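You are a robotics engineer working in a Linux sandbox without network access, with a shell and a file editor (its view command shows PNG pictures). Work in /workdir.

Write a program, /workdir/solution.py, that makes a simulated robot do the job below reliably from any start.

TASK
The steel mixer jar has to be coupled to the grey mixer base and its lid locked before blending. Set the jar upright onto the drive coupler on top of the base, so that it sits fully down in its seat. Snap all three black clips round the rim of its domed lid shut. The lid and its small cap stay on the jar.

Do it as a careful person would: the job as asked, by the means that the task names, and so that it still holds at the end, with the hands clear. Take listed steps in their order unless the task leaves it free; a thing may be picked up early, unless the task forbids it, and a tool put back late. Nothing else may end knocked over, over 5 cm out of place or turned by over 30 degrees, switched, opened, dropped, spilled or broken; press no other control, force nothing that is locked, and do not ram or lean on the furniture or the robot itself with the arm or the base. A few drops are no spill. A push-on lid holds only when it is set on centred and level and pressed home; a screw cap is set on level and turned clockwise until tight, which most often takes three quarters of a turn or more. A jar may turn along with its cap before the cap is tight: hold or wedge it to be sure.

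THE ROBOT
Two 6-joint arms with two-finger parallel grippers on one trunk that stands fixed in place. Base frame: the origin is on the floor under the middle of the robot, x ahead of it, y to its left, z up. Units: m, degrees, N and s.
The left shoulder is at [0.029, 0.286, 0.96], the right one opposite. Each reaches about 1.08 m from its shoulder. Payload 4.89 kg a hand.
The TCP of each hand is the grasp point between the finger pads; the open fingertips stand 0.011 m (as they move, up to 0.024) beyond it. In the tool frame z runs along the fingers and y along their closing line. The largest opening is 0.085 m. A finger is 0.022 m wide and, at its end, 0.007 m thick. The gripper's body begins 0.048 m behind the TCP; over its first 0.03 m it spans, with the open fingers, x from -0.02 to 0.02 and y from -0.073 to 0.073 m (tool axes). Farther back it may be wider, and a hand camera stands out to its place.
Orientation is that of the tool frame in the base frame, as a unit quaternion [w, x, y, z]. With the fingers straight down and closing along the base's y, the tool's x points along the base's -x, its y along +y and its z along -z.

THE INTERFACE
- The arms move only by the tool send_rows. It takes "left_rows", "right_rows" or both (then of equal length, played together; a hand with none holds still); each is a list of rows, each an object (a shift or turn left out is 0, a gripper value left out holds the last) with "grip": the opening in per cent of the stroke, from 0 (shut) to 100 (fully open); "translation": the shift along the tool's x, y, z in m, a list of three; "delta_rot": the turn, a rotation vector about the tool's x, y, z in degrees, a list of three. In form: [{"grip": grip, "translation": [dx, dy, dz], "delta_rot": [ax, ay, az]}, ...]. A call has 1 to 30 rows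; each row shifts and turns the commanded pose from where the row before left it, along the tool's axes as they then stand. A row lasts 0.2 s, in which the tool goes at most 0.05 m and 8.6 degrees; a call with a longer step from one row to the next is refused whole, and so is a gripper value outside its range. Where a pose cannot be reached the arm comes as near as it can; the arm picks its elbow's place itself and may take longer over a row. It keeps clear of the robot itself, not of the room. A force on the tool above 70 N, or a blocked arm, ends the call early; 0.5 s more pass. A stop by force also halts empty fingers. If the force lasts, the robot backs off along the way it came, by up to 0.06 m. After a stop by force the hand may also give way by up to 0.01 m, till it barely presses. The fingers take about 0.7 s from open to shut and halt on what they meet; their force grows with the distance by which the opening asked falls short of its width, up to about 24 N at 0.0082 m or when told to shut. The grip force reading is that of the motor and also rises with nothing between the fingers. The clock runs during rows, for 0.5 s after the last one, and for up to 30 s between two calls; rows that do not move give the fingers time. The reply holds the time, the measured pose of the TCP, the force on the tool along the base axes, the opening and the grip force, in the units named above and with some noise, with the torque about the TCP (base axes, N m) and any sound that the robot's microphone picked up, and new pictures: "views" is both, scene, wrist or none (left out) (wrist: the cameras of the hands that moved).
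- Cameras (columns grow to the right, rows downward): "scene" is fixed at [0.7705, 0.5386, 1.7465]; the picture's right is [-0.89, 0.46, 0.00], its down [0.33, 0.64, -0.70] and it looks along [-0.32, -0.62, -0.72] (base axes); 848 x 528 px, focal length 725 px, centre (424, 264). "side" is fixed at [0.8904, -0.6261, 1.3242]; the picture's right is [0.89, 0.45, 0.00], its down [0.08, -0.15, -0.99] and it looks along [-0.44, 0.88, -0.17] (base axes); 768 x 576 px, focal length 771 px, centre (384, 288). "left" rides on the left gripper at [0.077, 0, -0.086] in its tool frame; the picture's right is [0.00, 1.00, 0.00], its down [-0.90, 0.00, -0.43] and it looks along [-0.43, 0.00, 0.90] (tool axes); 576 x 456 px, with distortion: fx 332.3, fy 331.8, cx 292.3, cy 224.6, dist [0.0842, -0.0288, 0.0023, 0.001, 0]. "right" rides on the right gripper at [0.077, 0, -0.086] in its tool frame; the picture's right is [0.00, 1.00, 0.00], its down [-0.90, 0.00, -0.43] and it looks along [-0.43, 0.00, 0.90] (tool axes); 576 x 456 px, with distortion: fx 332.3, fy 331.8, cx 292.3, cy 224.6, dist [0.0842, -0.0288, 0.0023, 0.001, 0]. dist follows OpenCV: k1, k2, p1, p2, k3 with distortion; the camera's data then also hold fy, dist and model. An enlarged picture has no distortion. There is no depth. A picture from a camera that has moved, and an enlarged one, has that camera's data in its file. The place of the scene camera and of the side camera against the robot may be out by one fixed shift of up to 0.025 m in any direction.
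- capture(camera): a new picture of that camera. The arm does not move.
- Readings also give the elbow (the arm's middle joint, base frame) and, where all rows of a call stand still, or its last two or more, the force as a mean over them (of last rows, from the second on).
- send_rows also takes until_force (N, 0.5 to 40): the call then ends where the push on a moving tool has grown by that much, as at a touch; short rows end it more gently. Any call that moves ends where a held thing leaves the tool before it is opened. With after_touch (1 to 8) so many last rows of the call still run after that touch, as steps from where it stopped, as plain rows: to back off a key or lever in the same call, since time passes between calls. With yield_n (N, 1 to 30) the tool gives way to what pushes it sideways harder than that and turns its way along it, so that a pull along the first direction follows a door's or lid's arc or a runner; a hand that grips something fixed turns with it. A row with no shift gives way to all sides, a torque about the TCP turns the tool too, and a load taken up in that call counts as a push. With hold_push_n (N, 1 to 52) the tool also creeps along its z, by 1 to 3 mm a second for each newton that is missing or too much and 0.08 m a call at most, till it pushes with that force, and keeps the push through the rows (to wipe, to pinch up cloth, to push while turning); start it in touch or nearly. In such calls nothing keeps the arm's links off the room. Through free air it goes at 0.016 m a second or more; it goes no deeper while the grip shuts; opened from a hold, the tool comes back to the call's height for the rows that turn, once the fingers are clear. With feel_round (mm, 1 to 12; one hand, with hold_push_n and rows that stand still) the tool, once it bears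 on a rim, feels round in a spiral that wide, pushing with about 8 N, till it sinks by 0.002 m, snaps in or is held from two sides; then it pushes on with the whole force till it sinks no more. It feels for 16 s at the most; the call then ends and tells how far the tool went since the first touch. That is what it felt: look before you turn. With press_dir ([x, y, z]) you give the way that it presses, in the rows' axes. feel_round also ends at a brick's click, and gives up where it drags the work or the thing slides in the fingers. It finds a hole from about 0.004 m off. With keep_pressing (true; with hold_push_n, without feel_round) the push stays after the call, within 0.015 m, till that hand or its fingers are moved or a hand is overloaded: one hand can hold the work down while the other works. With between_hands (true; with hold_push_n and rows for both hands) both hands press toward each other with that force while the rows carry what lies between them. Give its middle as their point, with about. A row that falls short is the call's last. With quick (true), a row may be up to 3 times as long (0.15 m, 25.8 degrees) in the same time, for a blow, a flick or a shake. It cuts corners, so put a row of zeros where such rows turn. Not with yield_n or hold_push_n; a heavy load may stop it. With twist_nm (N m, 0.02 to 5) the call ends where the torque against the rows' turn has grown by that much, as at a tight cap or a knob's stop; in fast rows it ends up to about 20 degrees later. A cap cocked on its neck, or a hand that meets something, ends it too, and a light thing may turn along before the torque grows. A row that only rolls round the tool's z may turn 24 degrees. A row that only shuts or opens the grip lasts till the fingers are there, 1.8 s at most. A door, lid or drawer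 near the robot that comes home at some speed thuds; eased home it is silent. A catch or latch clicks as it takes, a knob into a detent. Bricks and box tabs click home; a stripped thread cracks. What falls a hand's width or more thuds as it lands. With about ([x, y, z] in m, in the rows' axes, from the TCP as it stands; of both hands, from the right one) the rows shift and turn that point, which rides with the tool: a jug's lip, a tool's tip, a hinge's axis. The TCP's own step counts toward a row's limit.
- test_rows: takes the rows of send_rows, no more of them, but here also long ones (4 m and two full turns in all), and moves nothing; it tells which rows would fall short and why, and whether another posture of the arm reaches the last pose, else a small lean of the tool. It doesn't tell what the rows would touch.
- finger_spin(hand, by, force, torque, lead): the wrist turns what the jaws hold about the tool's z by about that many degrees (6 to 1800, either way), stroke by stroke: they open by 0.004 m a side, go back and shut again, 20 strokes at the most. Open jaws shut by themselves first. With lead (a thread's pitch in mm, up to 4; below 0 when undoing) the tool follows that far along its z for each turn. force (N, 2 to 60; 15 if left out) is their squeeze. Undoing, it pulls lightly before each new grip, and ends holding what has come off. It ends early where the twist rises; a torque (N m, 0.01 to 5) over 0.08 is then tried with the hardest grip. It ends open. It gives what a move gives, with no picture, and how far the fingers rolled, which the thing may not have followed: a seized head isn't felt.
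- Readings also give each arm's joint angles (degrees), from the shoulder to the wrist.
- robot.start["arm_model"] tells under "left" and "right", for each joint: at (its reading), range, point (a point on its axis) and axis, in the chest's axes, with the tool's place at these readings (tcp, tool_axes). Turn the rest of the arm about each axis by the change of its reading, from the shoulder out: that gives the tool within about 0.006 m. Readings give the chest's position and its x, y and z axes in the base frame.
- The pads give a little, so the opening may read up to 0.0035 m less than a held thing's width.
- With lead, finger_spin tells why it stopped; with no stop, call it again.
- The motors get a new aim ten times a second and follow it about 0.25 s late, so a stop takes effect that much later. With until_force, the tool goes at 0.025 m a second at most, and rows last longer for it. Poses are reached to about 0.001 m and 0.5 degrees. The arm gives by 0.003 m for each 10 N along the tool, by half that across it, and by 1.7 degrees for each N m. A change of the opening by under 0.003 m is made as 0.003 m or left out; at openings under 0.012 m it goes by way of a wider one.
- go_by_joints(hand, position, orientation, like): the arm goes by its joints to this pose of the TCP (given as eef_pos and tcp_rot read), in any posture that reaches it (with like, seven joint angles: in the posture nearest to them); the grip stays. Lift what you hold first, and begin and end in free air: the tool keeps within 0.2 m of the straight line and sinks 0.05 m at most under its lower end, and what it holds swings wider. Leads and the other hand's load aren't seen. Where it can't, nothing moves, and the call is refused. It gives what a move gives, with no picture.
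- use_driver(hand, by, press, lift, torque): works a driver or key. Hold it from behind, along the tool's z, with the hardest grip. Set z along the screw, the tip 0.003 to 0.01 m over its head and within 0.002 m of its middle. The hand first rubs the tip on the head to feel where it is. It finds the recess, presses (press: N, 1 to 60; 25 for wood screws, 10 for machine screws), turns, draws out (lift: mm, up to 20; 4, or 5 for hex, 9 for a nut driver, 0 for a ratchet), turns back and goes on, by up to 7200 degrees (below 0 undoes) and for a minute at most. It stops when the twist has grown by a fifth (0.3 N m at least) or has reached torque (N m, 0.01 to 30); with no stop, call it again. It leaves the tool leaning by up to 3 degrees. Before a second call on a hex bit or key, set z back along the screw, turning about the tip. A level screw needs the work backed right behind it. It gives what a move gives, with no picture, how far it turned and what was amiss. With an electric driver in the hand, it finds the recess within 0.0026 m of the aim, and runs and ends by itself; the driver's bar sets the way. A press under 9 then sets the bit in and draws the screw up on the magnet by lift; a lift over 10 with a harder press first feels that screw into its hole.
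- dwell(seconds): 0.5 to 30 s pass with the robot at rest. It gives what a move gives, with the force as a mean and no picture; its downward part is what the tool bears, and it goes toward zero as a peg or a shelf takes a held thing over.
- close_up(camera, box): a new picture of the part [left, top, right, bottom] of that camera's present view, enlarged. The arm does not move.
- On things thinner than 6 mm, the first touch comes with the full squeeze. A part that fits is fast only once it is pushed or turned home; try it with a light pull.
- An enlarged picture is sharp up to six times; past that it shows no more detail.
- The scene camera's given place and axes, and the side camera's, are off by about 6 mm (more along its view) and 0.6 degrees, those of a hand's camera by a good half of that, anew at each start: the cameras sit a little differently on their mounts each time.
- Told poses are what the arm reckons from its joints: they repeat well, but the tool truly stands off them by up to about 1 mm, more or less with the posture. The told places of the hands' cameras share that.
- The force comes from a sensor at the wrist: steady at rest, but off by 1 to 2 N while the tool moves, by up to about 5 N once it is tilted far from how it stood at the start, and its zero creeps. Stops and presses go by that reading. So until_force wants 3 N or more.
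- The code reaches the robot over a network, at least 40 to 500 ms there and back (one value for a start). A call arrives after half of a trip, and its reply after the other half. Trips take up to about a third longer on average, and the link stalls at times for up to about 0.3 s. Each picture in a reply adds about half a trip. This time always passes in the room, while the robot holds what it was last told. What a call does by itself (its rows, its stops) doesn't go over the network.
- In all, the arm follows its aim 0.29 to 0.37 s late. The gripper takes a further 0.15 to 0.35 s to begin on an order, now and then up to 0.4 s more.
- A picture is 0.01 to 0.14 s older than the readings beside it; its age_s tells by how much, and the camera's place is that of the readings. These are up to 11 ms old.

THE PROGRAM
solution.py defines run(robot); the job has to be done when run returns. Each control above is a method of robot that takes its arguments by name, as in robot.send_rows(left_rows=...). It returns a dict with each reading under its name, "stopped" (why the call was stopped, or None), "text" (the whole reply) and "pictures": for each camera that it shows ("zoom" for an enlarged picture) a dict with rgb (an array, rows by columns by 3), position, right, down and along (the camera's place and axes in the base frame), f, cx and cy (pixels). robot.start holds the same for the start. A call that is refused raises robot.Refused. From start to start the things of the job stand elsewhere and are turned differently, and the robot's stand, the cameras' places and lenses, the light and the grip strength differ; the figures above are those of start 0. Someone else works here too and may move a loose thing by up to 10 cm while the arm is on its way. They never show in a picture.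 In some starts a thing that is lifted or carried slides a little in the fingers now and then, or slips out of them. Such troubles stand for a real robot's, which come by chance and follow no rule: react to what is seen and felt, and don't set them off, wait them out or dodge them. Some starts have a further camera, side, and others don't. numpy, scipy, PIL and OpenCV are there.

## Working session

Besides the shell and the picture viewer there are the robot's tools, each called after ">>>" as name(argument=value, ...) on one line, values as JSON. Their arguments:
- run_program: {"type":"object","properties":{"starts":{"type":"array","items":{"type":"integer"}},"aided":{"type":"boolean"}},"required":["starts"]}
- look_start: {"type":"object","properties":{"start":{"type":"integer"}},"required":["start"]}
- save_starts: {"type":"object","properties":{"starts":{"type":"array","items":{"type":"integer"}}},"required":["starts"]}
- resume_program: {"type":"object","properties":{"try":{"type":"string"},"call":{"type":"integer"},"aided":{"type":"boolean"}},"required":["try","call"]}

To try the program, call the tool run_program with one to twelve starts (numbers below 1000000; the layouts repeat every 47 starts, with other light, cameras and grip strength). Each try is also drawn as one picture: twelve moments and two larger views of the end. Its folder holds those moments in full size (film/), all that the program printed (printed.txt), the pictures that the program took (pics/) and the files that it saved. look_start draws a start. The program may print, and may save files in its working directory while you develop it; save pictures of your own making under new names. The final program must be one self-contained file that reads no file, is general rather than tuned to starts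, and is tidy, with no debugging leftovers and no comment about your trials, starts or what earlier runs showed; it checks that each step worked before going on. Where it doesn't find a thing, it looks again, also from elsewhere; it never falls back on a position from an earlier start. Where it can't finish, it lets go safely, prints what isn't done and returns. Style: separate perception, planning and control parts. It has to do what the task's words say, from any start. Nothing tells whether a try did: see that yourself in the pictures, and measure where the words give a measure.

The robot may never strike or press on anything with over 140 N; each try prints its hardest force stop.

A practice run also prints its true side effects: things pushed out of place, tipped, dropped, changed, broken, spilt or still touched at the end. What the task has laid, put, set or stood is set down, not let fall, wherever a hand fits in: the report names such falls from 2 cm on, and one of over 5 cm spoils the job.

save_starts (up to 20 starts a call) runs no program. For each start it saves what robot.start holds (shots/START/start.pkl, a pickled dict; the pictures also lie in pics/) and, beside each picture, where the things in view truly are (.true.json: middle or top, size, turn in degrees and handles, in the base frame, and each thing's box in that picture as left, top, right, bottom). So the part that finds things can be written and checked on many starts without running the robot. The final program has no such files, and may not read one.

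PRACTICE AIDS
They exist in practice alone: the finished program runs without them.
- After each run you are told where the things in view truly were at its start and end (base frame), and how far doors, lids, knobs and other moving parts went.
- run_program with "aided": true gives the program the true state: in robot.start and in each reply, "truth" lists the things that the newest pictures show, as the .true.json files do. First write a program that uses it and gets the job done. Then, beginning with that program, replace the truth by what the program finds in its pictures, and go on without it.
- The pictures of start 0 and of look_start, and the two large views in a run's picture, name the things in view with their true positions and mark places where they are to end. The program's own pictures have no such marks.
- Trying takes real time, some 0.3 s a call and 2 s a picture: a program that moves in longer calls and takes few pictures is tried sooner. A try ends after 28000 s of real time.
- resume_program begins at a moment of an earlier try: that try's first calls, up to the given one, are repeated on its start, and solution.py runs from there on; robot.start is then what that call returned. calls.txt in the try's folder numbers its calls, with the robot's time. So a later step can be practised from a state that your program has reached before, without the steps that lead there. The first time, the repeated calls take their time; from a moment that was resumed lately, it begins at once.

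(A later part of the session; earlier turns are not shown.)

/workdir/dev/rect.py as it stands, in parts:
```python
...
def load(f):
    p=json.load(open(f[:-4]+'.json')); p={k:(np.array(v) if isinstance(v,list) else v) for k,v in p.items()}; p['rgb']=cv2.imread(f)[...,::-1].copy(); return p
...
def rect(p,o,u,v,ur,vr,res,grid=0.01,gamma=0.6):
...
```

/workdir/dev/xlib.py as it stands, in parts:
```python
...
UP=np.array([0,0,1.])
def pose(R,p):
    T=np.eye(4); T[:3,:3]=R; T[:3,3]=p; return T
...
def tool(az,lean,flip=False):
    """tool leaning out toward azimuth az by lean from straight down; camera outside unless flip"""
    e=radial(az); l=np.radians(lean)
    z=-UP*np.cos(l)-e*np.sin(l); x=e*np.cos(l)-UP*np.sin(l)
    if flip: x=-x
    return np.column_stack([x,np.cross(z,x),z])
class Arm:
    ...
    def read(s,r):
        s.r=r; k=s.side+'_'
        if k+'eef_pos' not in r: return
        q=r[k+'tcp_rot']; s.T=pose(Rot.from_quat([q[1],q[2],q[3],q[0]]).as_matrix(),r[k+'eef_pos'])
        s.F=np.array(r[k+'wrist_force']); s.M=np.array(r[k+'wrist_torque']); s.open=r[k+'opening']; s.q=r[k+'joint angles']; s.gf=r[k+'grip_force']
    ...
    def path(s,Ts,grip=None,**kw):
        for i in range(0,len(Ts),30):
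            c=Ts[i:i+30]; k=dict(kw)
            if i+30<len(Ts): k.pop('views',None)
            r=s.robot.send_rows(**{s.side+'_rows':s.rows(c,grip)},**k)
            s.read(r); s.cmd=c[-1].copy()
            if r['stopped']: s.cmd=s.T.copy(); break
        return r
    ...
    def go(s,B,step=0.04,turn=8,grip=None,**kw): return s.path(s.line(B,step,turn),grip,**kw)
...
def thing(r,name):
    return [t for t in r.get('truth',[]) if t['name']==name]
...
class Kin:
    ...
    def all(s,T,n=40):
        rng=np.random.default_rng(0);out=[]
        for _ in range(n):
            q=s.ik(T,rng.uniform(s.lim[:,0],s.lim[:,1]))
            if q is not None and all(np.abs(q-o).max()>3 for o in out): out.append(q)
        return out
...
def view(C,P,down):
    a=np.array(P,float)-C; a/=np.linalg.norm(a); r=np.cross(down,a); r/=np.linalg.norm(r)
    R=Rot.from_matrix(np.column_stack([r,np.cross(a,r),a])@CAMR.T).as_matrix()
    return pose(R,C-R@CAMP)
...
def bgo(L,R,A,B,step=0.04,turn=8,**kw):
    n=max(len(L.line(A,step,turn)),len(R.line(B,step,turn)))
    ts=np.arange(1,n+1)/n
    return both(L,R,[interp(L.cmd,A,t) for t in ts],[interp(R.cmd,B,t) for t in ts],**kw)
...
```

>>> run_program(starts=[14], aided=true)

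```text
start 14: the program ran to its end; ended at 47 s after 45 calls; force stops 0; side effects: none; picture: runs/006_start14/film.png
truly, at the start (base frame, m): steel mixer jar middle [0.52, 0.111, 0.986], turned 151.0 degrees; mixer jar seat top [0.8, 0.1, 1.08], turned -90.0 degrees; lid clip middle [0.58, 0.037, 1.094], turned to 95.0 degrees (shut 0.0, open 95.0); lid clip middle [0.565, 0.177, 1.094], turned to 95.0 degrees (shut 0.0, open 95.0); lid clip middle [0.454, 0.096, 1.094], turned to 95.0 degrees (shut 0.0, open 95.0); small feed cap middle [0.534, 0.103, 1.165], turned 151.0 degrees; domed lid middle [0.534, 0.103, 1.111], turned 151.0 degrees; overload reset button middle [0.745, 0.039, 1.032], slid to -0.0 (shut 0.0, open 0.003)
truly, at the end (base frame, m): steel mixer jar middle [0.786, 0.108, 1.166], turned 145.0 degrees; lid clip middle [0.838, 0.029, 1.274], turned to 95.0 degrees (shut 0.0, open 95.0); lid clip middle [0.837, 0.17, 1.274], turned to 95.0 degrees (shut 0.0, open 95.0); lid clip middle [0.719, 0.099, 1.274], turned to 95.0 degrees (shut 0.0, open 95.0); domed lid middle [0.799, 0.099, 1.291], turned 145.0 degrees; small feed cap middle [0.799, 0.099, 1.345], turned 145.0 degrees; overload reset button middle [0.745, 0.039, 1.032], slid to -0.0 (shut 0.0, open 0.003); mixer grinder middle [0.8, 0.1, 0.998], turned -90.0 degrees; speed dial middle [0.712, 0.053, 0.97], turned to 0.0 degrees (shut 0.0, open 120.0); brown kitchen towel middle [0.836, 0.136, 0.966], its own corners [[0.992, 0.022, 0.903], [0.69, 0.252, 0.903], [0.709, 0.078, 1.031], [0.796, -0.006, 1.002]], 40% lying open; small glass middle [0.715, -0.075, 0.931], turned -90.0 degrees; steel fork middle [0.963, 0.166, 0.95], turned -15.0 degrees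; blue dot plastic beaker middle [0.961, -0.235, 1.041], turned -90.0 degrees; garlic-smeared bowl middle [1.008, 0.154, 0.928], turned -90.0 degrees; clear measuring jug middle [1.095, 0.211, 0.948], turned -22.0 degrees; wire drying rack middle [0.942, -0.318, 0.949], turned -120.0 degrees
truly, parts that move: lid clip turns from 0 (shut) to 95 (open) degrees: 95 at the start, 95 to 95 on the way, 95 at the end; lid clip turns from 0 (shut) to 95 (open) degrees: 95 at the start, 95 to 95 on the way, 95 at the end; lid clip turns from 0 (shut) to 95 (open) degrees: 95 at the start, 95 to 95 on the way, 95 at the end; overload reset button slides from 0 (shut) to 3 (open) mm: -0 at the start, -0 to -0 on the way, -0 at the end; drive coupler turns from 0 (shut) to 360 (open) degrees: -0 at the start, -0 to 1.2 on the way, 1.2 at the end; speed dial turns from 0 (shut) to 120 (open) degrees: 0 at the start, 0 to 0 on the way, 0 at the end; top drawer slides from 0 (shut) to 475 (open) mm: 0 at the start, 0 to 0 on the way, 0 at the end; lid clip turns from 0 (shut) to 95 (open) degrees: 95 at the start, 95 to 95 on the way, 95 at the end
1.09, 1.27]
     domed lid [0.797, 0.102, 1.306] 151.0 3 [1.253, 1.359]
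    clips [95.0, 95.0, 95.0]
x0.0520 z1.2330 left t 41.0 p [0.7977 0.1672 1.2293] err [0.0392 0.2146 0.3263] rot [-0.44  0.09  0.06] F [-1.7  3.6  2.9] M [ 0.16  0.11 -0.3 ] open 0.0857 0.2 q [-7.1, 33.4, 0.0, 48.9, 72.6, 30.4, 78.9] stop None {}
                  right t 41.0 p [0.7784 0.0355 1.2289] err [-0.8877 -0.7542 -0.0737] rot [-0.15 -0.12 -0.16] F [ 1.5 -2.6  1.4] M [-0.12  0.17  0.17] open 0.0851 0.1 q [10.4, 31.4, 0.0, 63.9, 134.8, 40.5, 137.1] stop None {}
     steel mixer jar [0.788, 0.106, 1.18] 151.0 3 [1.09, 1.27]
     domed lid [0.797, 0.101, 1.306] 151.0 3 [1.253, 1.359]
    clips [95.0, 95.0, 95.0]
x0.0520 z1.2300 left t 42.6 p [0.7974 0.167  1.2259] err [-0.2608  0.0146 -0.0737] rot [-0.44  0.09  0.06] F [-0.8  3.3  2.8] M [ 0.2   0.11 -0.28] open 0.0851 0.6 q [-7.1, 33.3, 0.0, 49.6, 73.3, 30.4, 79.0] stop None {}
                  right t 42.6 p [0.7787 0.0358 1.2263] err [-0.5877 -0.4542  0.3263] rot [-0.11 -0.07 -0.22] F [ 0.4 -3.6  2.4] M [-0.13  0.18  0.22] open 0.0851 0.6 q [10.4, 31.5, 0.0, 64.1, 135.1, 40.5, 137.1] stop None {}
     steel mixer jar [0.788, 0.106, 1.18] 151.0 3 [1.089, 1.27]
     domed lid [0.796, 0.102, 1.306] 151.0 3 [1.253, 1.359]
    clips [95.0, 95.0, 95.0]
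x0.0520 z1.2250 left t 44.1 p [0.7971 0.1664 1.2207] err [-0.5608 -0.5854 -0.2737] rot [-0.44  0.09  0.06] F [-0.5  1.9  2.8] M [ 0.19 -0.01  0.01] open 0.0851 0.2 q [-7.1, 33.2, 0.0, 50.6, 74.2, 30.4, 79.1] stop None {}
                  right t 44.1 p [0.7786 0.0361 1.2212] err [-0.6877 -0.1542  0.2263] rot [ 0.07 -0.13 -0.22] F [ 2.  -1.6  1.9] M [-0.15  0.26  0.35] open 0.0851 0.1 q [10.5, 31.6, 0.0, 64.7, 135.8, 40.5, 137.1] stop None {}
     steel mixer jar [0.788, 0.106, 1.18] 151.0 3 [1.089, 1.27]
     domed lid [0.796, 0.102, 1.306] 151.0 3 [1.252, 1.359]
    clips [95.0, 95.0, 95.0]
x0.1000 z1.2250 left t 46.4 p [0.7966 0.2138 1.2208] err [ 0.6144 -1.1562 -0.1737] rot [-0.11 -0.02 -0.03] F [ 0.7 -1.3  1.1] M [ 0.24  0.05 -0.06] open 0.0851 0.0 q [-10.8, 33.1, 0.0, 49.3, 67.3, 31.2, 72.6] stop None {}
                  right t 46.4 p [ 0.7638 -0.01    1.2211] err [-0.6549 -0.6035  0.1263] rot [-0.03 -0.02 -0.17] F [ 1.7 -0.4  1. ] M [-0.14  0.2   0.25] open 0.0851 0.1 q [6.8, 26.6, 0.0, 71.7, 134.3, 38.2, 132.5] stop None {}
     steel mixer jar [0.786, 0.108, 1.166] 145.0 0 [1.08, 1.251]
     domed lid [0.799, 0.099, 1.291] 145.0 0 [1.242, 1.34]
    clips [95.0, 95.0, 95.0]
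```

```bash
cd /workdir; grep -v -E 'clips|domed' runs/006_start14/printed.txt | sed -E 's/ +/ /g; s/ q \[.*stop/ stop/; s/rot \[[^]]*\]//; s/stop None \{\}//; s/ p \[[^]]*\]//' | cut -c1-150 | python3 -c "
import sys,re
for l in sys.stdin: print(re.sub(r'(\d\.\d)\d{3}(?=[ \]])',r'\1',l.rstrip()) if 'err' in l else l.rstrip())"; ls runs/006_start14/pics/*{side,left,right}.png
```

```text
x0.1 z1.2 left t 3.8 err [-0.0 -0.1 0.2]  F [ 0.7 -1.2 0.8] M [ 0.19 0.04 -0.07] open 0.0 0.0
 right t 3.8 err [-0.7 0.1 0.1]  F [ 1.5 -1.3 1.9] M [-0.18 0.22 0.25] open 0.0 0.1
x0.1 z1.0 left t 5.9 err [-0.4 -0.8 -0.2]  F [ 0.7 -0.5 1.4] M [ 0.22 0.03 -0.07] open 0.0 0.1
 right t 5.9 err [-0.0 -0.0 0.2]  F [ 0.9 -2. 1.6] M [-0.08 0.15 0.23] open 0.0 0.0
x0.0 z1.0 left t 7.6 err [-0.0 -0.1 0.0]  F [ 0.8 -0.6 0.5] M [ 0.12 0.06 -0.1 ] open 0.0 0.0
 right t 7.6 err [ 0.1 0.1 -0.0]  F [ 0.9 -2.1 1.2] M [-0.04 0.15 0.22] open 0.0 0.1
x0.0 z1.0 left t 8.9 err [-0.1 -0.283 0.0]  F [0.9 0.1 0.5] M [ 0.07 0.07 -0.09] open 0.0 0.0
 right t 8.9 err [-0.3 -0.35 0.0]  F [ 1.8 -2.6 1.9] M [-0.09 0.22 0.35] open 0.0 0.1
x0.0 z1.0 left t 10.0 err [-0.191 0.0 0.1]  F [ 0.5 -0.9 0.4] M [ 0.13 0.03 -0.05] open 0.0 0.1
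 right t 10.0 err [ 0.1 -0.5 -0.1]  F [ 1.7 -1.8 1. ] M [-0.04 0.18 0.3 ] open 0.0 0.0
x0.0 z1.0 left t 11.1 err [-0.1 1.3 0.1]  F [0.4 1.9 0.2] M [ 0.11 0.08 -0.13] open 0.0 0.4
 right t 11.1 err [-0.0 -1.4 0.1]  F [ 1.1 -5.5 0.4] M [0.06 0.17 0.21] open 0.0 0.5
 steel mixer jar [0.52, 0.111, 0.986] 151.0 0 [0.9, 1.071]
x0.0 z1.0 left t 12.6 err [ 0.5 1.6 -1.1]  F [ 0.8 4.8 -4. ] M [ 0.14 0.05 -0.13] open 0.0 0.1
 right t 12.6 err [ 0.0 -1.8 -1.6]  F [ 1.9 -7.7 -3.5] M [0.05 0.26 0.2 ] open 0.0 0.2
x0.0 z1.0 left t 13.7 err [ 0.0 2.0 -0.8]  F [ 2.3 5.9 -3.8] M [ 0.17 0.12 -0.01] open 0.0 0.1
 right t 13.7 err [ 0.3 -1.5 -1.2]  F [ 0.1 -8.7 -3.9] M [-0.01 0.21 0.25] open 0.0 1.0
x0.0 z1.0 left t 14.8 err [ 0.6 1.6 -1.2]  F [ 1.2 5.1 -4. ] M [ 0.18 0.07 -0.01] open 0.0 0.8
 right t 14.8 err [ 0.3 -2.0 -2.2]  F [ 0. -7.5 -3.4] M [-0.11 0.18 0.12] open 0.0 0.4
x0.0 z1.0 left t 15.8 err [ 0.0 1.7 -1.5]  F [ 1.9 5.7 -3.9] M [0.18 0.08 0.06] open 0.0 0.3
 right t 15.8 err [ 0.1 -1.8 -1.9]  F [-1. -7.6 -3.3] M [-0.15 0.15 0.1 ] open 0.0 0.9
x0.0 z1.0 left t 17.1 err [ 0.2 2.0 -1.2]  F [ 1.1 5.6 -4.1] M [0.19 0.04 0. ] open 0.0 0.1
 right t 17.1 err [ 0.5 -1.6 -1.1]  F [-0.4 -8.3 -3.7] M [-0.02 0.14 0.05] open 0.0 1.1
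x0.0 z1.1 left t 19.2 err [ 0.3 1.6 -1.0]  F [ 2.3 6.1 -4.1] M [ 0.16 0.11 -0.03] open 0.0 0.9
 right t 19.2 err [ 0.2 -2.2 -1.8]  F [-0.5 -8.4 -3.8] M [-0.07 0.16 0.13] open 0.0 1.0
 steel mixer jar [0.522, 0.11, 1.033] 151.0 1 [0.946, 1.121]
x0.0 z1.2 left t 23.8 err [ 0.6 1.5 -1.3]  F [ 3.3 7.5 -3.5] M [0.2 0.2 0.06] open 0.0 0.0
 right t 23.8 err [ 0.3 -2.4 -1.7]  F [-0.4 -9.8 -3.8] M [-0.11 0.17 0.24] open 0.0 0.5
 steel mixer jar [0.523, 0.11, 1.218] 151.0 1 [1.13, 1.305]
x0.0 z1.2 left t 27.8 err [ 0.2 0.9 -1.7]  F [ 1.6 6. -3.2] M [ 0.28 0.1 -0.08] open 0.0 0.4
 right t 27.8 err [-0.1 -2.9 -1.8]  F [-1.1 -8.5 -1.7] M [-0.29 0.18 0.09] open 0.0 0.5
 steel mixer jar [0.789, 0.106, 1.215] 151.0 2 [1.126, 1.305]
x0.0 z1.2 left t 31.8 err [ 0.8 1.4 -1.7]  F [ 0.4 4.8 -3.5] M [ 0.29 0.03 -0.01] open 0.0 0.7
 right t 31.8 err [ 0.0 -2.9 -1.4]  F [ 1.8 -7.7 -2.8] M [-0.11 0.31 0.23] open 0.0 0.2
 steel mixer jar [0.789, 0.107, 1.186] 151.0 1 [1.097, 1.274]
x0.0 z1.2 left t 33.5 err [ 0.4 1.4 -1.0]  F [ 1.8 5.6 -1.5] M [ 0.17 0.11 -0.13] open 0.0 0.2
 right t 33.5 err [-0.2 -2.9 0.0]  F [ 0.4 -7.6 0.4] M [-0.12 0.2 0.21] open 0.0 1.1
 steel mixer jar [0.789, 0.106, 1.18] 151.0 2 [1.092, 1.269]
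x0.0 z1.2 left t 35.0 err [-0.0 1.7 1.7]  F [-1.3 5.2 3.2] M [ 0.1 0.07 -0.17] open 0.0 0.4
 right t 35.0 err [-0.9 -2.4 1.2]  F [ 1. -6.5 3.1] M [-0.01 0.1 0.12] open 0.0 0.6
 steel mixer jar [0.788, 0.106, 1.18] 151.0 2 [1.091, 1.269]
x0.0 z1.2 left t 36.5 err [0.1 1.4 1.2]  F [-0.1 7.2 4. ] M [ 0.05 0. -0.18] open 0.0 0.0
 right t 36.5 err [-0.8 -1.9 1.9]  F [-0.3 -6.8 3.9] M [-0.12 0.1 0.06] open 0.0 0.6
 steel mixer jar [0.788, 0.106, 1.18] 151.0 2 [1.09, 1.27]
x0.0 z1.2 left t 38.0 err [-0.4 1.3 1.4]  F [0.3 4.8 3.5] M [ 0.14 0.14 -0.28] open 0.0 0.1
 right t 38.0 err [-1.2 -1.3 1.5]  F [-0.1 -5.2 3. ] M [-0.04 0.05 0.07] open 0.0 0.3
 steel mixer jar [0.788, 0.106, 1.18] 151.0 3 [1.09, 1.27]
x0.0 z1.2 left t 39.5 err [-0.5 0.9 0.7]  F [-0.2 4. 2.7] M [ 0.16 0.12 -0.28] open 0.0 0.4
 right t 39.5 err [-0.6 -0.8 0.0]  F [ 1.1 -4.2 2.2] M [-0.13 0.24 0.42] open 0.0 0.5
 steel mixer jar [0.788, 0.106, 1.18] 151.0 3 [1.09, 1.27]
x0.0 z1.2 left t 41.0 err [0.0 0.2 0.3]  F [-1.7 3.6 2.9] M [ 0.16 0.11 -0.3 ] open 0.0 0.2
 right t 41.0 err [-0.8 -0.7 -0.0]  F [ 1.5 -2.6 1.4] M [-0.12 0.17 0.17] open 0.0 0.1
 steel mixer jar [0.788, 0.106, 1.18] 151.0 3 [1.09, 1.27]
x0.0 z1.2 left t 42.6 err [-0.2 0.0 -0.0]  F [-0.8 3.3 2.8] M [ 0.2 0.11 -0.28] open 0.0 0.6
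 right t 42.6 err [-0.5 -0.4 0.3]  F [ 0.4 -3.6 2.4] M [-0.13 0.18 0.22] open 0.0 0.6
 steel mixer jar [0.788, 0.106, 1.18] 151.0 3 [1.089, 1.27]
x0.0 z1.2 left t 44.1 err [-0.5 -0.5 -0.2]  F [-0.5 1.9 2.8] M [ 0.19 -0.01 0.01] open 0.0 0.2
 right t 44.1 err [-0.6 -0.1 0.2]  F [ 2. -1.6 1.9] M [-0.15 0.26 0.35] open 0.0 0.1
 steel mixer jar [0.788, 0.106, 1.18] 151.0 3 [1.089, 1.27]
x0.1 z1.2 left t 46.4 err [ 0.6 -1.1 -0.1]  F [ 0.7 -1.3 1.1] M [ 0.24 0.05 -0.06] open 0.0 0.0
 right t 46.4 err [-0.6 -0.6 0.1]  F [ 1.7 -0.4 1. ] M [-0.14 0.2 0.25] open 0.0 0.1
 steel mixer jar [0.786, 0.108, 1.166] 145.0 0 [1.08, 1.251]
runs/006_start14/pics/000_left.png
runs/006_start14/pics/000_right.png
runs/006_start14/pics/000_side.png
runs/006_start14/pics/018_side.png
runs/006_start14/pics/019_left.png
runs/006_start14/pics/020_right.png
runs/006_start14/pics/025_side.png
runs/006_start14/pics/026_left.png
runs/006_start14/pics/027_right.png
runs/006_start14/pics/048_side.png
```

View /workdir/runs/006_start14/film.png

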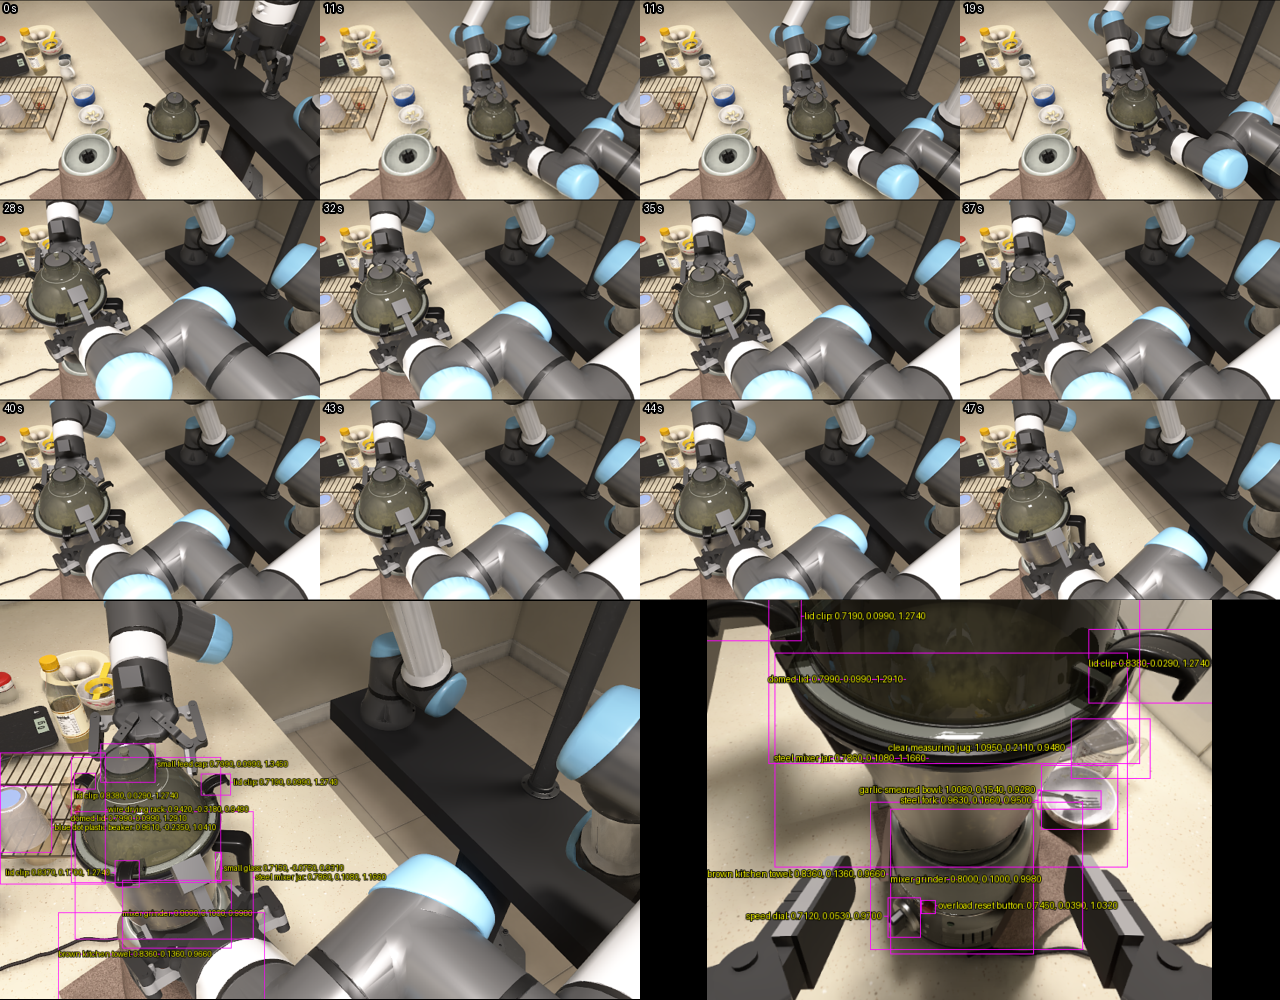

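```bash
cd /workdir; cat > dev/x4.py <<'E'
def run(robot):
    L=Arm(robot,'left');R=Arm(robot,'right')
    lid=thing(robot.start,'domed lid')[0]; c=np.array(lid['centre']); c[2]=0.9; yaw=lid['yaw']
    seat=np.array(thing(robot.start,'mixer jar seat')[0]['top'])
    bgo(L,R,pose(tool(180,0),[0.4,0.3,1.42]),pose(tool(180,0),[0.4,-0.3,1.42]),views='wrist')
    R.go(pose(tool(180,75),[0.45,-0.35,1.45]),views='wrist')
    R.go(pose(tool(180,0),[0.35,-0.45,1.42]))
    P=c+0.175*UP
    L.go(view(P+[0,0,0.3],P,[1,0,0.]),views='wrist'); robot.close_up(camera='left',box=[142,106,442,344])
    P=seat
    L.go(view(P+[-0.12,0.05,0.33],P,[1,0,0.]),views='wrist'); robot.close_up(camera='left',box=[202,154,382,296])
E
cat dev/xlib.py dev/x4.py > solution.py
```

```text
(no output)
```

>>> run_program(starts=[3], aided=true)

```text
start 3: the program ran to its end; ended at 14 s after 7 calls; force stops 0; side effects: none; picture: runs/007_start3/film.png
truly, at the start (base frame, m): steel mixer jar middle [0.378, 0.145, 0.986], turned 11.0 degrees; mixer jar seat top [0.7, 0.15, 1.08], turned -90.0 degrees; lid clip middle [0.284, 0.162, 1.094], turned to 95.0 degrees (shut 0.0, open 95.0); lid clip middle [0.387, 0.066, 1.094], turned to 95.0 degrees (shut 0.0, open 95.0); lid clip middle [0.418, 0.199, 1.094], turned to 95.0 degrees (shut 0.0, open 95.0); small feed cap middle [0.362, 0.142, 1.165], turned 11.0 degrees; domed lid middle [0.362, 0.142, 1.111], turned 11.0 degrees
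truly, at the end (base frame, m): steel mixer jar middle [0.378, 0.145, 0.986], turned 11.0 degrees; mixer jar seat top [0.7, 0.15, 1.08], turned -90.0 degrees; lid clip middle [0.284, 0.162, 1.094], turned to 95.0 degrees (shut 0.0, open 95.0); lid clip middle [0.387, 0.066, 1.094], turned to 95.0 degrees (shut 0.0, open 95.0); lid clip middle [0.418, 0.199, 1.094], turned to 95.0 degrees (shut 0.0, open 95.0); drive coupler middle [0.7, 0.15, 1.075], turned to -0.0 degrees (shut 0.0, open 360.0); overload reset button middle [0.645, 0.089, 1.032], slid to -0.0 (shut 0.0, open 0.003); small feed cap middle [0.362, 0.142, 1.165], turned 11.0 degrees; mixer grinder middle [0.7, 0.15, 0.998], turned -90.0 degrees; speed dial middle [0.612, 0.103, 0.97], turned to 0.0 degrees (shut 0.0, open 120.0); brown kitchen towel middle [0.736, 0.186, 0.966], its own corners [[0.892, 0.072, 0.903], [0.59, 0.302, 0.903], [0.609, 0.128, 1.031], [0.696, 0.044, 1.002]], 40% lying open; domed lid middle [0.362, 0.142, 1.111], turned 11.0 degrees; steel fork middle [0.863, 0.216, 0.95], turned -15.0 degrees; small glass middle [0.615, -0.025, 0.931], turned -90.0 degrees
truly, parts that move: lid clip turns from 0 (shut) to 95 (open) degrees: 95 at the start, 95 to 95 on the way, 95 at the end; lid clip turns from 0 (shut) to 95 (open) degrees: 95 at the start, 95 to 95 on the way, 95 at the end; lid clip turns from 0 (shut) to 95 (open) degrees: 95 at the start, 95 to 95 on the way, 95 at the end; overload reset button slides from 0 (shut) to 3 (open) mm: -0 at the start, -0 to -0 on the way, -0 at the end; drive coupler turns from 0 (shut) to 360 (open) degrees: -0 at the start, -0 to -0 on the way, -0 at the end; speed dial turns from 0 (shut) to 120 (open) degrees: 0 at the start, 0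 to 0 on the way, 0 at the end
```

```bash
cd /workdir; cat > dev/mont.py <<'E'
import sys,cv2,numpy as np
def mont(ims,cols,w=None,out='dev/a.png',gamma=1,labels=None):
    ims=[cv2.imread(i) if isinstance(i,str) else i for i in ims]
    w=w or ims[0].shape[1]; h=int(w*ims[0].shape[0]/ims[0].shape[1])
    ims=[(255*(cv2.resize(i,(w,h),interpolation=cv2.INTER_AREA)/255.)**gamma).astype(np.uint8) for i in ims]
    if labels:
        for i,l in zip(ims,labels): cv2.putText(i,str(l),(4,16),0,0.5,(0,0,255),1)
    while len(ims)%cols: ims.append(np.zeros_like(ims[0]))
    cv2.imwrite(out,np.vstack([np.hstack(ims[i:i+cols]) for i in range(0,len(ims),cols)]))
if __name__=='__main__':
    mont(sys.argv[3:],int(sys.argv[1]),int(sys.argv[2]))
E
ls runs/007_start3/pics/*.png; python3 dev/mont.py 3 576 $(ls runs/007_start3/pics/*.png | grep -v 000_)
```

```text
runs/007_start3/pics/000_left.png
runs/007_start3/pics/000_right.png
runs/007_start3/pics/000_scene.png
runs/007_start3/pics/000_side.png
runs/007_start3/pics/001_left.png
runs/007_start3/pics/001_right.png
runs/007_start3/pics/002_right.png
runs/007_start3/pics/005_left.png
runs/007_start3/pics/007_zoom.png
runs/007_start3/pics/008_left.png
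runs/007_start3/pics/009_zoom.png
```

View /workdir/dev/a.png

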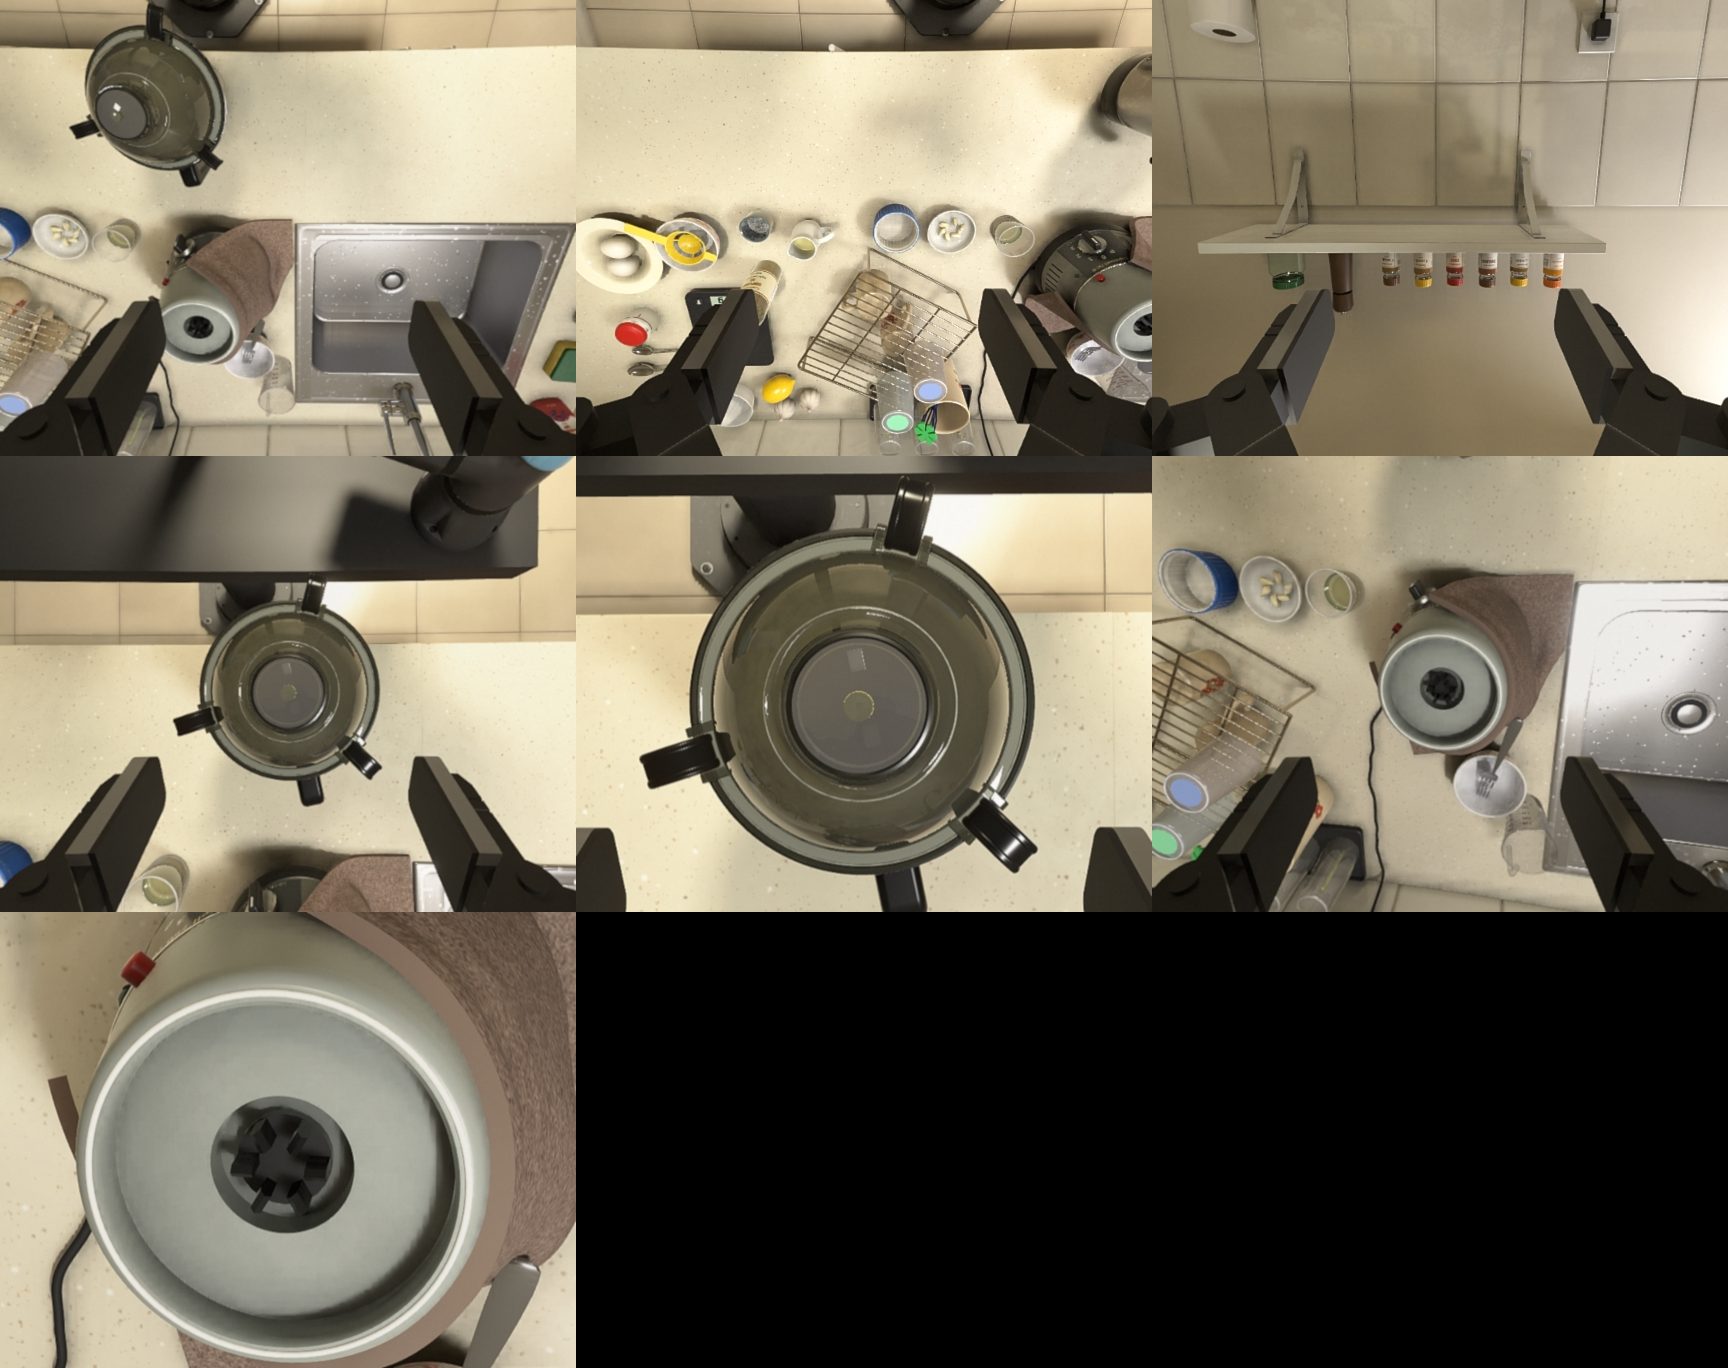

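```bash
cd /workdir; python3 - <<'E'
import sys,glob; sys.path.insert(0,'dev')
from rect import *
fs=sorted(glob.glob('runs/005_start14/pics/*zoom*.png'))[4:]
a=np.radians(185.5); u=[np.cos(a),np.sin(a),0]
out=[]
for i,c in ((0,[0.534,0.103,0.9]),(6,[0.535,0.103,0.9]),(13,[0.542,0.104,0.9])):
    out.append(rect(load(fs[i]),c,u,[0,0,1],(0.055,0.115),(0.145,0.22),0.00012,grid=0.005))
cv2.imwrite('dev/a.png',np.hstack(out))
E
```

```text
(no output)
```

View /workdir/dev/a.png

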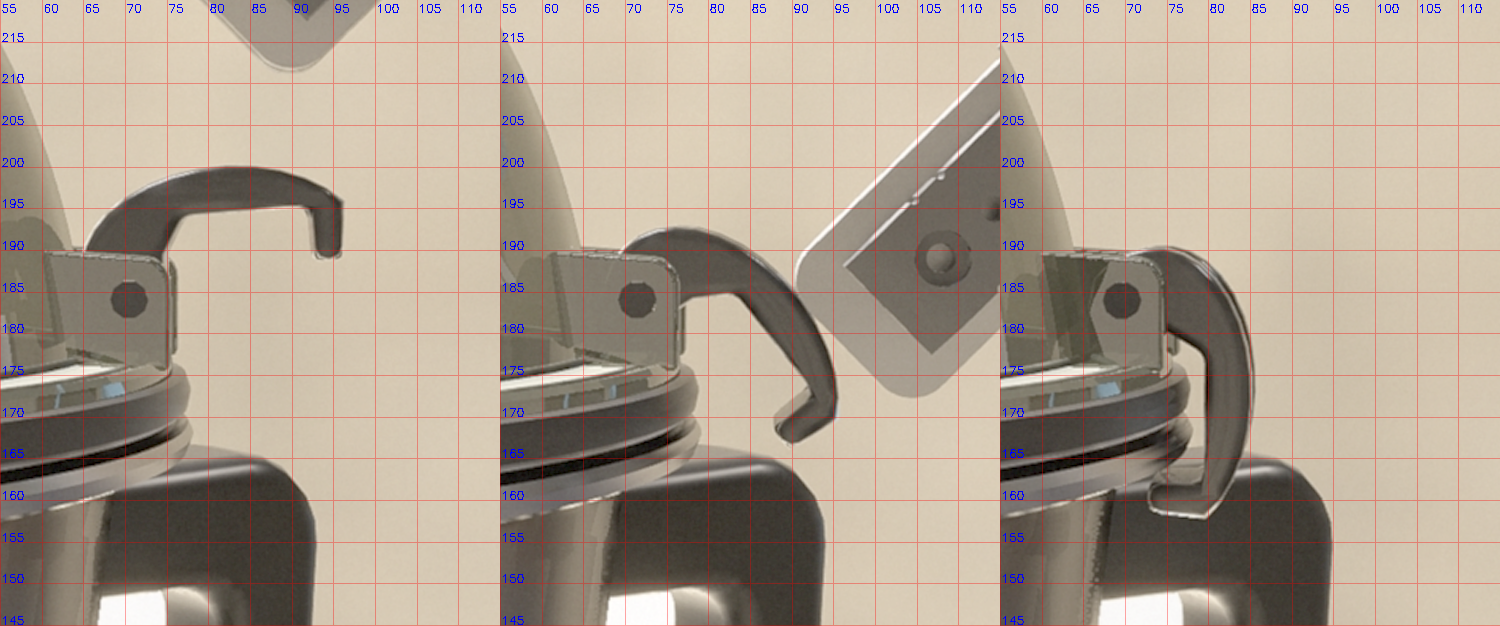

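```bash
cd /workdir; python3 - <<'E'
import sys,glob; sys.path.insert(0,'dev')
from rect import *
out=[]
for s,cam in ((6,'side'),(7,'side'),(4,'side')):
    p=load(f'shots/{s}/pics/000_{cam}.png')
    out.append(rect(p,[0,0,0],[1,0,0],[0,0,1],(-0.2,0.5),(0.7,1.75),0.0016,grid=0.1))
cv2.imwrite('dev/a.png',np.hstack(out))
E
```

```text
(no output)
```

View /workdir/dev/a.png

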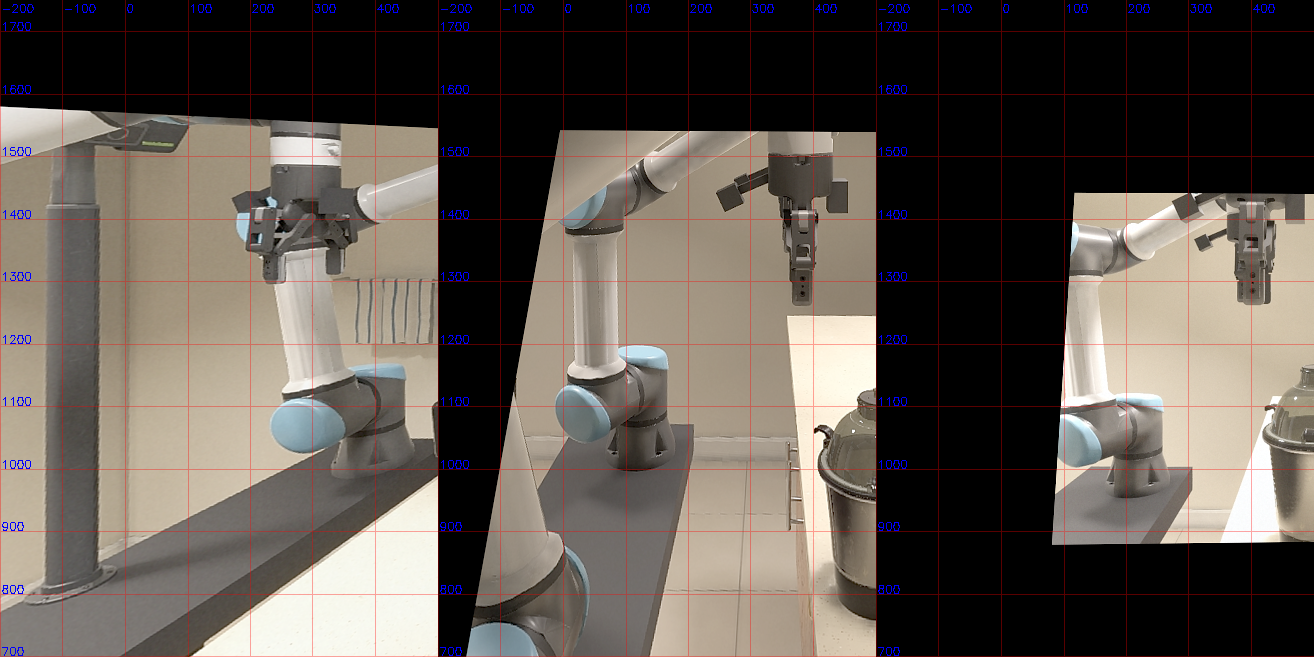

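```bash
cd /workdir; mkdir -p src; cat > src/10_geometry.py <<'E'

# ---------------------------------------------------------------------------
# Geometry helpers (metres and degrees; a pose is a 4 x 4 matrix in the base frame)
# ---------------------------------------------------------------------------

UP = np.array([0.0, 0.0, 1.0])


def sin(degrees):
    return np.sin(np.radians(degrees))


def cos(degrees):
    return np.cos(np.radians(degrees))


def atan2(y, x):
    return np.degrees(np.arctan2(y, x))


def wrap(degrees):
    return (degrees + 180.0) % 360.0 - 180.0


def unit(vector):
    return vector / np.linalg.norm(vector, axis=-1, keepdims=True)


def radial(azimuth):
    """Level unit vector(s) toward the given azimuth(s)."""
    return np.stack([cos(azimuth), sin(azimuth), np.zeros_like(azimuth, dtype=float)], axis=-1)


def slanted(azimuth, lean):
    """Unit vector that leans from straight up toward an azimuth."""
    return sin(lean) * radial(azimuth) + cos(lean) * UP


def make_pose(x_axis, z_axis, position):
    pose = np.eye(4)
    pose[:3] = np.column_stack([x_axis, np.cross(z_axis, x_axis), z_axis, position])
    return pose


def shifted(pose, shift):
    moved = pose.copy()
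    moved[:3, 3] += shift
    return moved


def backed(pose, distance):
    """The pose drawn back along the fingers."""
    return shifted(pose, -distance * pose[:3, 2])


def relative(first, second):
    """Shift and turn (rotation vector, degrees) from one pose to another, in the first one's axes."""
    step = np.linalg.inv(first) @ second
    return step[:3, 3], Rotation.from_matrix(step[:3, :3]).as_rotvec(degrees=True)


def blend(first, second, share):
    shift, turn = relative(first, second)
    step = np.eye(4)
    step[:3, :3] = Rotation.from_rotvec(share * turn, degrees=True).as_matrix()
    step[:3, 3] = share * shift
    return first @ step


def steps_between(first, second, step, turn=7.0):
    shift, rotation = relative(first, second)
    return max(1, int(np.ceil(max(np.linalg.norm(shift) / step, np.linalg.norm(rotation) / turn))))


def straight(first, second, step):
    """Poses along a straight move, without the first."""
    count = steps_between(first, second, step)
    return [blend(first, second, (i + 1) / count) for i in range(count)]
E
cat > dev/arm_try.py <<'E'
import numpy as np,pickle
from scipy.spatial.transform import Rotation
exec(open('/workdir/src/10_geometry.py').read())
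class ArmModel:
    LOW = np.array([-150.0, -85.0, 14.0, -60.0, 14.0, -168.0])
    HIGH = np.array([150.0, 105.0, 156.0, 225.0, 165.0, 168.0])
    def __init__(self, start, side):
        model = start["arm_model"][side]
        points, axes = np.array(model["point"]), np.array(model["axis"])
        self.mirror = np.array([1.0, np.sign(points[0, 1]), 1.0])
        self.base = (points[0] + start["chest position"]) * self.mirror
        self.upper = np.linalg.norm(np.cross(points[3] - points[0], axes[1]))
        self.fore = np.linalg.norm(np.cross(points[4] - points[3], axes[1]))
        self.offset = abs((points[5] - points[0]) @ axes[1])
        self.wrist = abs((points[6] - points[5]) @ axes[5])
        self.hand = abs((model["tcp"] - points[5]) @ axes[6])
    def joints(self, pose):
        x_axis, z_axis, tcp = (pose[:3, i] * self.mirror for i in (0, 2, 3))
        centre = tcp - self.hand * z_axis - self.base
        reach = np.sqrt(max(centre[:2] @ centre[:2] - self.offset ** 2, 1e-6))
        heading = atan2(centre[1], centre[0]) + atan2(self.offset, reach)
        ahead, inward = radial(heading), radial(heading - 90.0)
        pitch = atan2(-z_axis @ ahead, -z_axis[2])
        link = cos(pitch) * ahead - sin(pitch) * UP
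        out, up = reach - self.wrist * cos(pitch), centre[2] + self.wrist * sin(pitch)
        bend = (out ** 2 + up ** 2 - self.upper ** 2 - self.fore ** 2) / (2 * self.upper * self.fore)
        elbow = np.degrees(np.arccos(np.clip(bend, -1, 1)))
        shoulder = atan2(out, up) - atan2(self.fore * sin(elbow), self.upper + self.fore * cos(elbow))
        swing = np.degrees(np.arccos(np.clip(z_axis @ inward, -1, 1)))
        roll = atan2(np.cross(link, x_axis) @ z_axis, -link @ x_axis)
        return np.array([-heading, shoulder, elbow, shoulder + elbow - pitch, swing, roll])
    def margin(self,pose):
        q=self.joints(pose); return min((q-self.LOW).min(),(self.HIGH-q).min())
d=pickle.load(open('/workdir/shots/0/start.pkl','rb'))
A={s:ArmModel(d,s) for s in('left','right')}
def fork(c,az,pitch,x=0.054,z=0.152):
    zt=-slanted(az,90-pitch); xt=slanted(az,-pitch)
    return make_pose(xt,zt,c+x*radial(az)+z*UP-0.011*(xt+zt))
if __name__=='__main__':
    np.set_printoptions(precision=1,suppress=True,linewidth=150)
    for s,a in A.items():
        print({k:round(v,4) for k,v in a.__dict__.items() if np.ndim(v)==0})
        print(a.joints(make_pose([-1,0,0],[0,0,-1],d[s+'_eef_pos'])),d[s+'_joint angles'])
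    print(A['left'].joints(fork(np.array([0.8,0.1,1.08]),92,30,0.052,0.153)),A['right'].joints(fork(np.array([0.8,0.1,1.08]),252,30,0.052,0.153)))
    def rng(side,c,pitch,az,zs,back):
        ok=[a for a in az if all(A[side].margin(backed(fork(np.array(c)+z*UP,a,pitch),b))>0 for z in zs for b in (0,back))]
        return (min(ok),max(ok),len(ok)==(max(ok)-min(ok))//2+1) if ok else None
    for pitch in (20,25,30):
        print('pitch',pitch)
        for c in ([0.8,0.2,1.08],[0.8,0.1,1.08],[0.7,0.1,1.08],[0.7,0.2,1.08]):
            print('  seat',c,rng('left',c,pitch,range(30,180,2),(0,0.035),0),rng('right',c,pitch,range(180,330,2),(0,0.035),0))
        for c in ([0.34,0.2,0.9],[0.36,0.14,0.9],[0.34,-0.25,0.9],[0.45,-0.33,0.9],[0.6,-0.3,0.9],[0.45,0,0.9],[0.6,0.25,0.9]):
            print('  jar',c,rng('left',c,pitch,range(30,180,2),(0,),0.15),rng('right',c,pitch,range(180,330,2),(0,),0.15))
E
python3 dev/arm_try.py
```

```text
{'upper': np.float64(0.425), 'fore': np.float64(0.392), 'offset': np.float64(0.134), 'wrist': np.float64(0.0999), 'hand': np.float64(0.2421)}
[ 12.9 -18.6  76.   57.4  90.   12.9] [12.9, -18.6, 0.0, 76.1, 57.5, 90.0, 13.0]
{'upper': np.float64(0.425), 'fore': np.float64(0.392), 'offset': np.float64(0.134), 'wrist': np.float64(0.1), 'hand': np.float64(0.2421)}
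[27.4 -3.6 66.6 63.  90.  27.4] [27.5, -3.6, 0.0, 66.6, 63.1, 90.0, 27.5]
[-7.1 33.  49.7 74.  30.4 79.8] [ 10.4  31.6  63.6 134.7  40.4 137.3]
pitch 20
  seat [0.8, 0.2, 1.08] (88, 152, True) (180, 274, False)
  seat [0.8, 0.1, 1.08] (84, 144, True) (180, 278, False)
  seat [0.7, 0.1, 1.08] (72, 144, True) (180, 290, False)
  seat [0.7, 0.2, 1.08] (74, 154, True) (180, 288, False)
  jar [0.34, 0.2, 0.9] (30, 124, True) (180, 328, False)
  jar [0.36, 0.14, 0.9] (30, 178, False) (180, 328, False)
  jar [0.34, -0.25, 0.9] (30, 178, False) (230, 328, True)
  jar [0.45, -0.33, 0.9] (44, 178, False) (214, 328, True)
  jar [0.6, -0.3, 0.9] (58, 178, False) (196, 298, True)
  jar [0.45, 0, 0.9] (30, 178, False) (180, 328, False)
  jar [0.6, 0.25, 0.9] (58, 160, True) (180, 302, False)
pitch 25
  seat [0.8, 0.2, 1.08] (88, 156, True) (180, 272, False)
  seat [0.8, 0.1, 1.08] (84, 148, True) (180, 276, False)
  seat [0.7, 0.1, 1.08] (70, 148, True) (180, 290, False)
  seat [0.7, 0.2, 1.08] (72, 156, True) (180, 288, False)
  jar [0.34, 0.2, 0.9] (30, 124, True) (180, 328, False)
  jar [0.36, 0.14, 0.9] (30, 178, False) (180, 328, False)
  jar [0.34, -0.25, 0.9] (30, 178, False) (230, 328, True)
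  jar [0.45, -0.33, 0.9] (44, 178, False) (214, 328, True)
  jar [0.6, -0.3, 0.9] (58, 178, False) (194, 300, True)
  jar [0.45, 0, 0.9] (30, 178, False) (180, 328, False)
  jar [0.6, 0.25, 0.9] (58, 162, True) (180, 302, False)
pitch 30
  seat [0.8, 0.2, 1.08] (88, 158, True) (180, 270, False)
  seat [0.8, 0.1, 1.08] (84, 150, True) (180, 274, False)
  seat [0.7, 0.1, 1.08] (70, 150, True) (180, 288, False)
  seat [0.7, 0.2, 1.08] (72, 158, True) (180, 286, False)
  jar [0.34, 0.2, 0.9] (30, 122, True) (180, 328, False)
  jar [0.36, 0.14, 0.9] (30, 178, False) (180, 328, False)
  jar [0.34, -0.25, 0.9] (30, 178, False) (232, 328, True)
  jar [0.45, -0.33, 0.9] (44, 178, False) (214, 328, True)
  jar [0.6, -0.3, 0.9] (58, 178, False) (190, 302, True)
  jar [0.45, 0, 0.9] (30, 178, False) (180, 328, False)
  jar [0.6, 0.25, 0.9] (56, 164, True) (180, 302, False)
```

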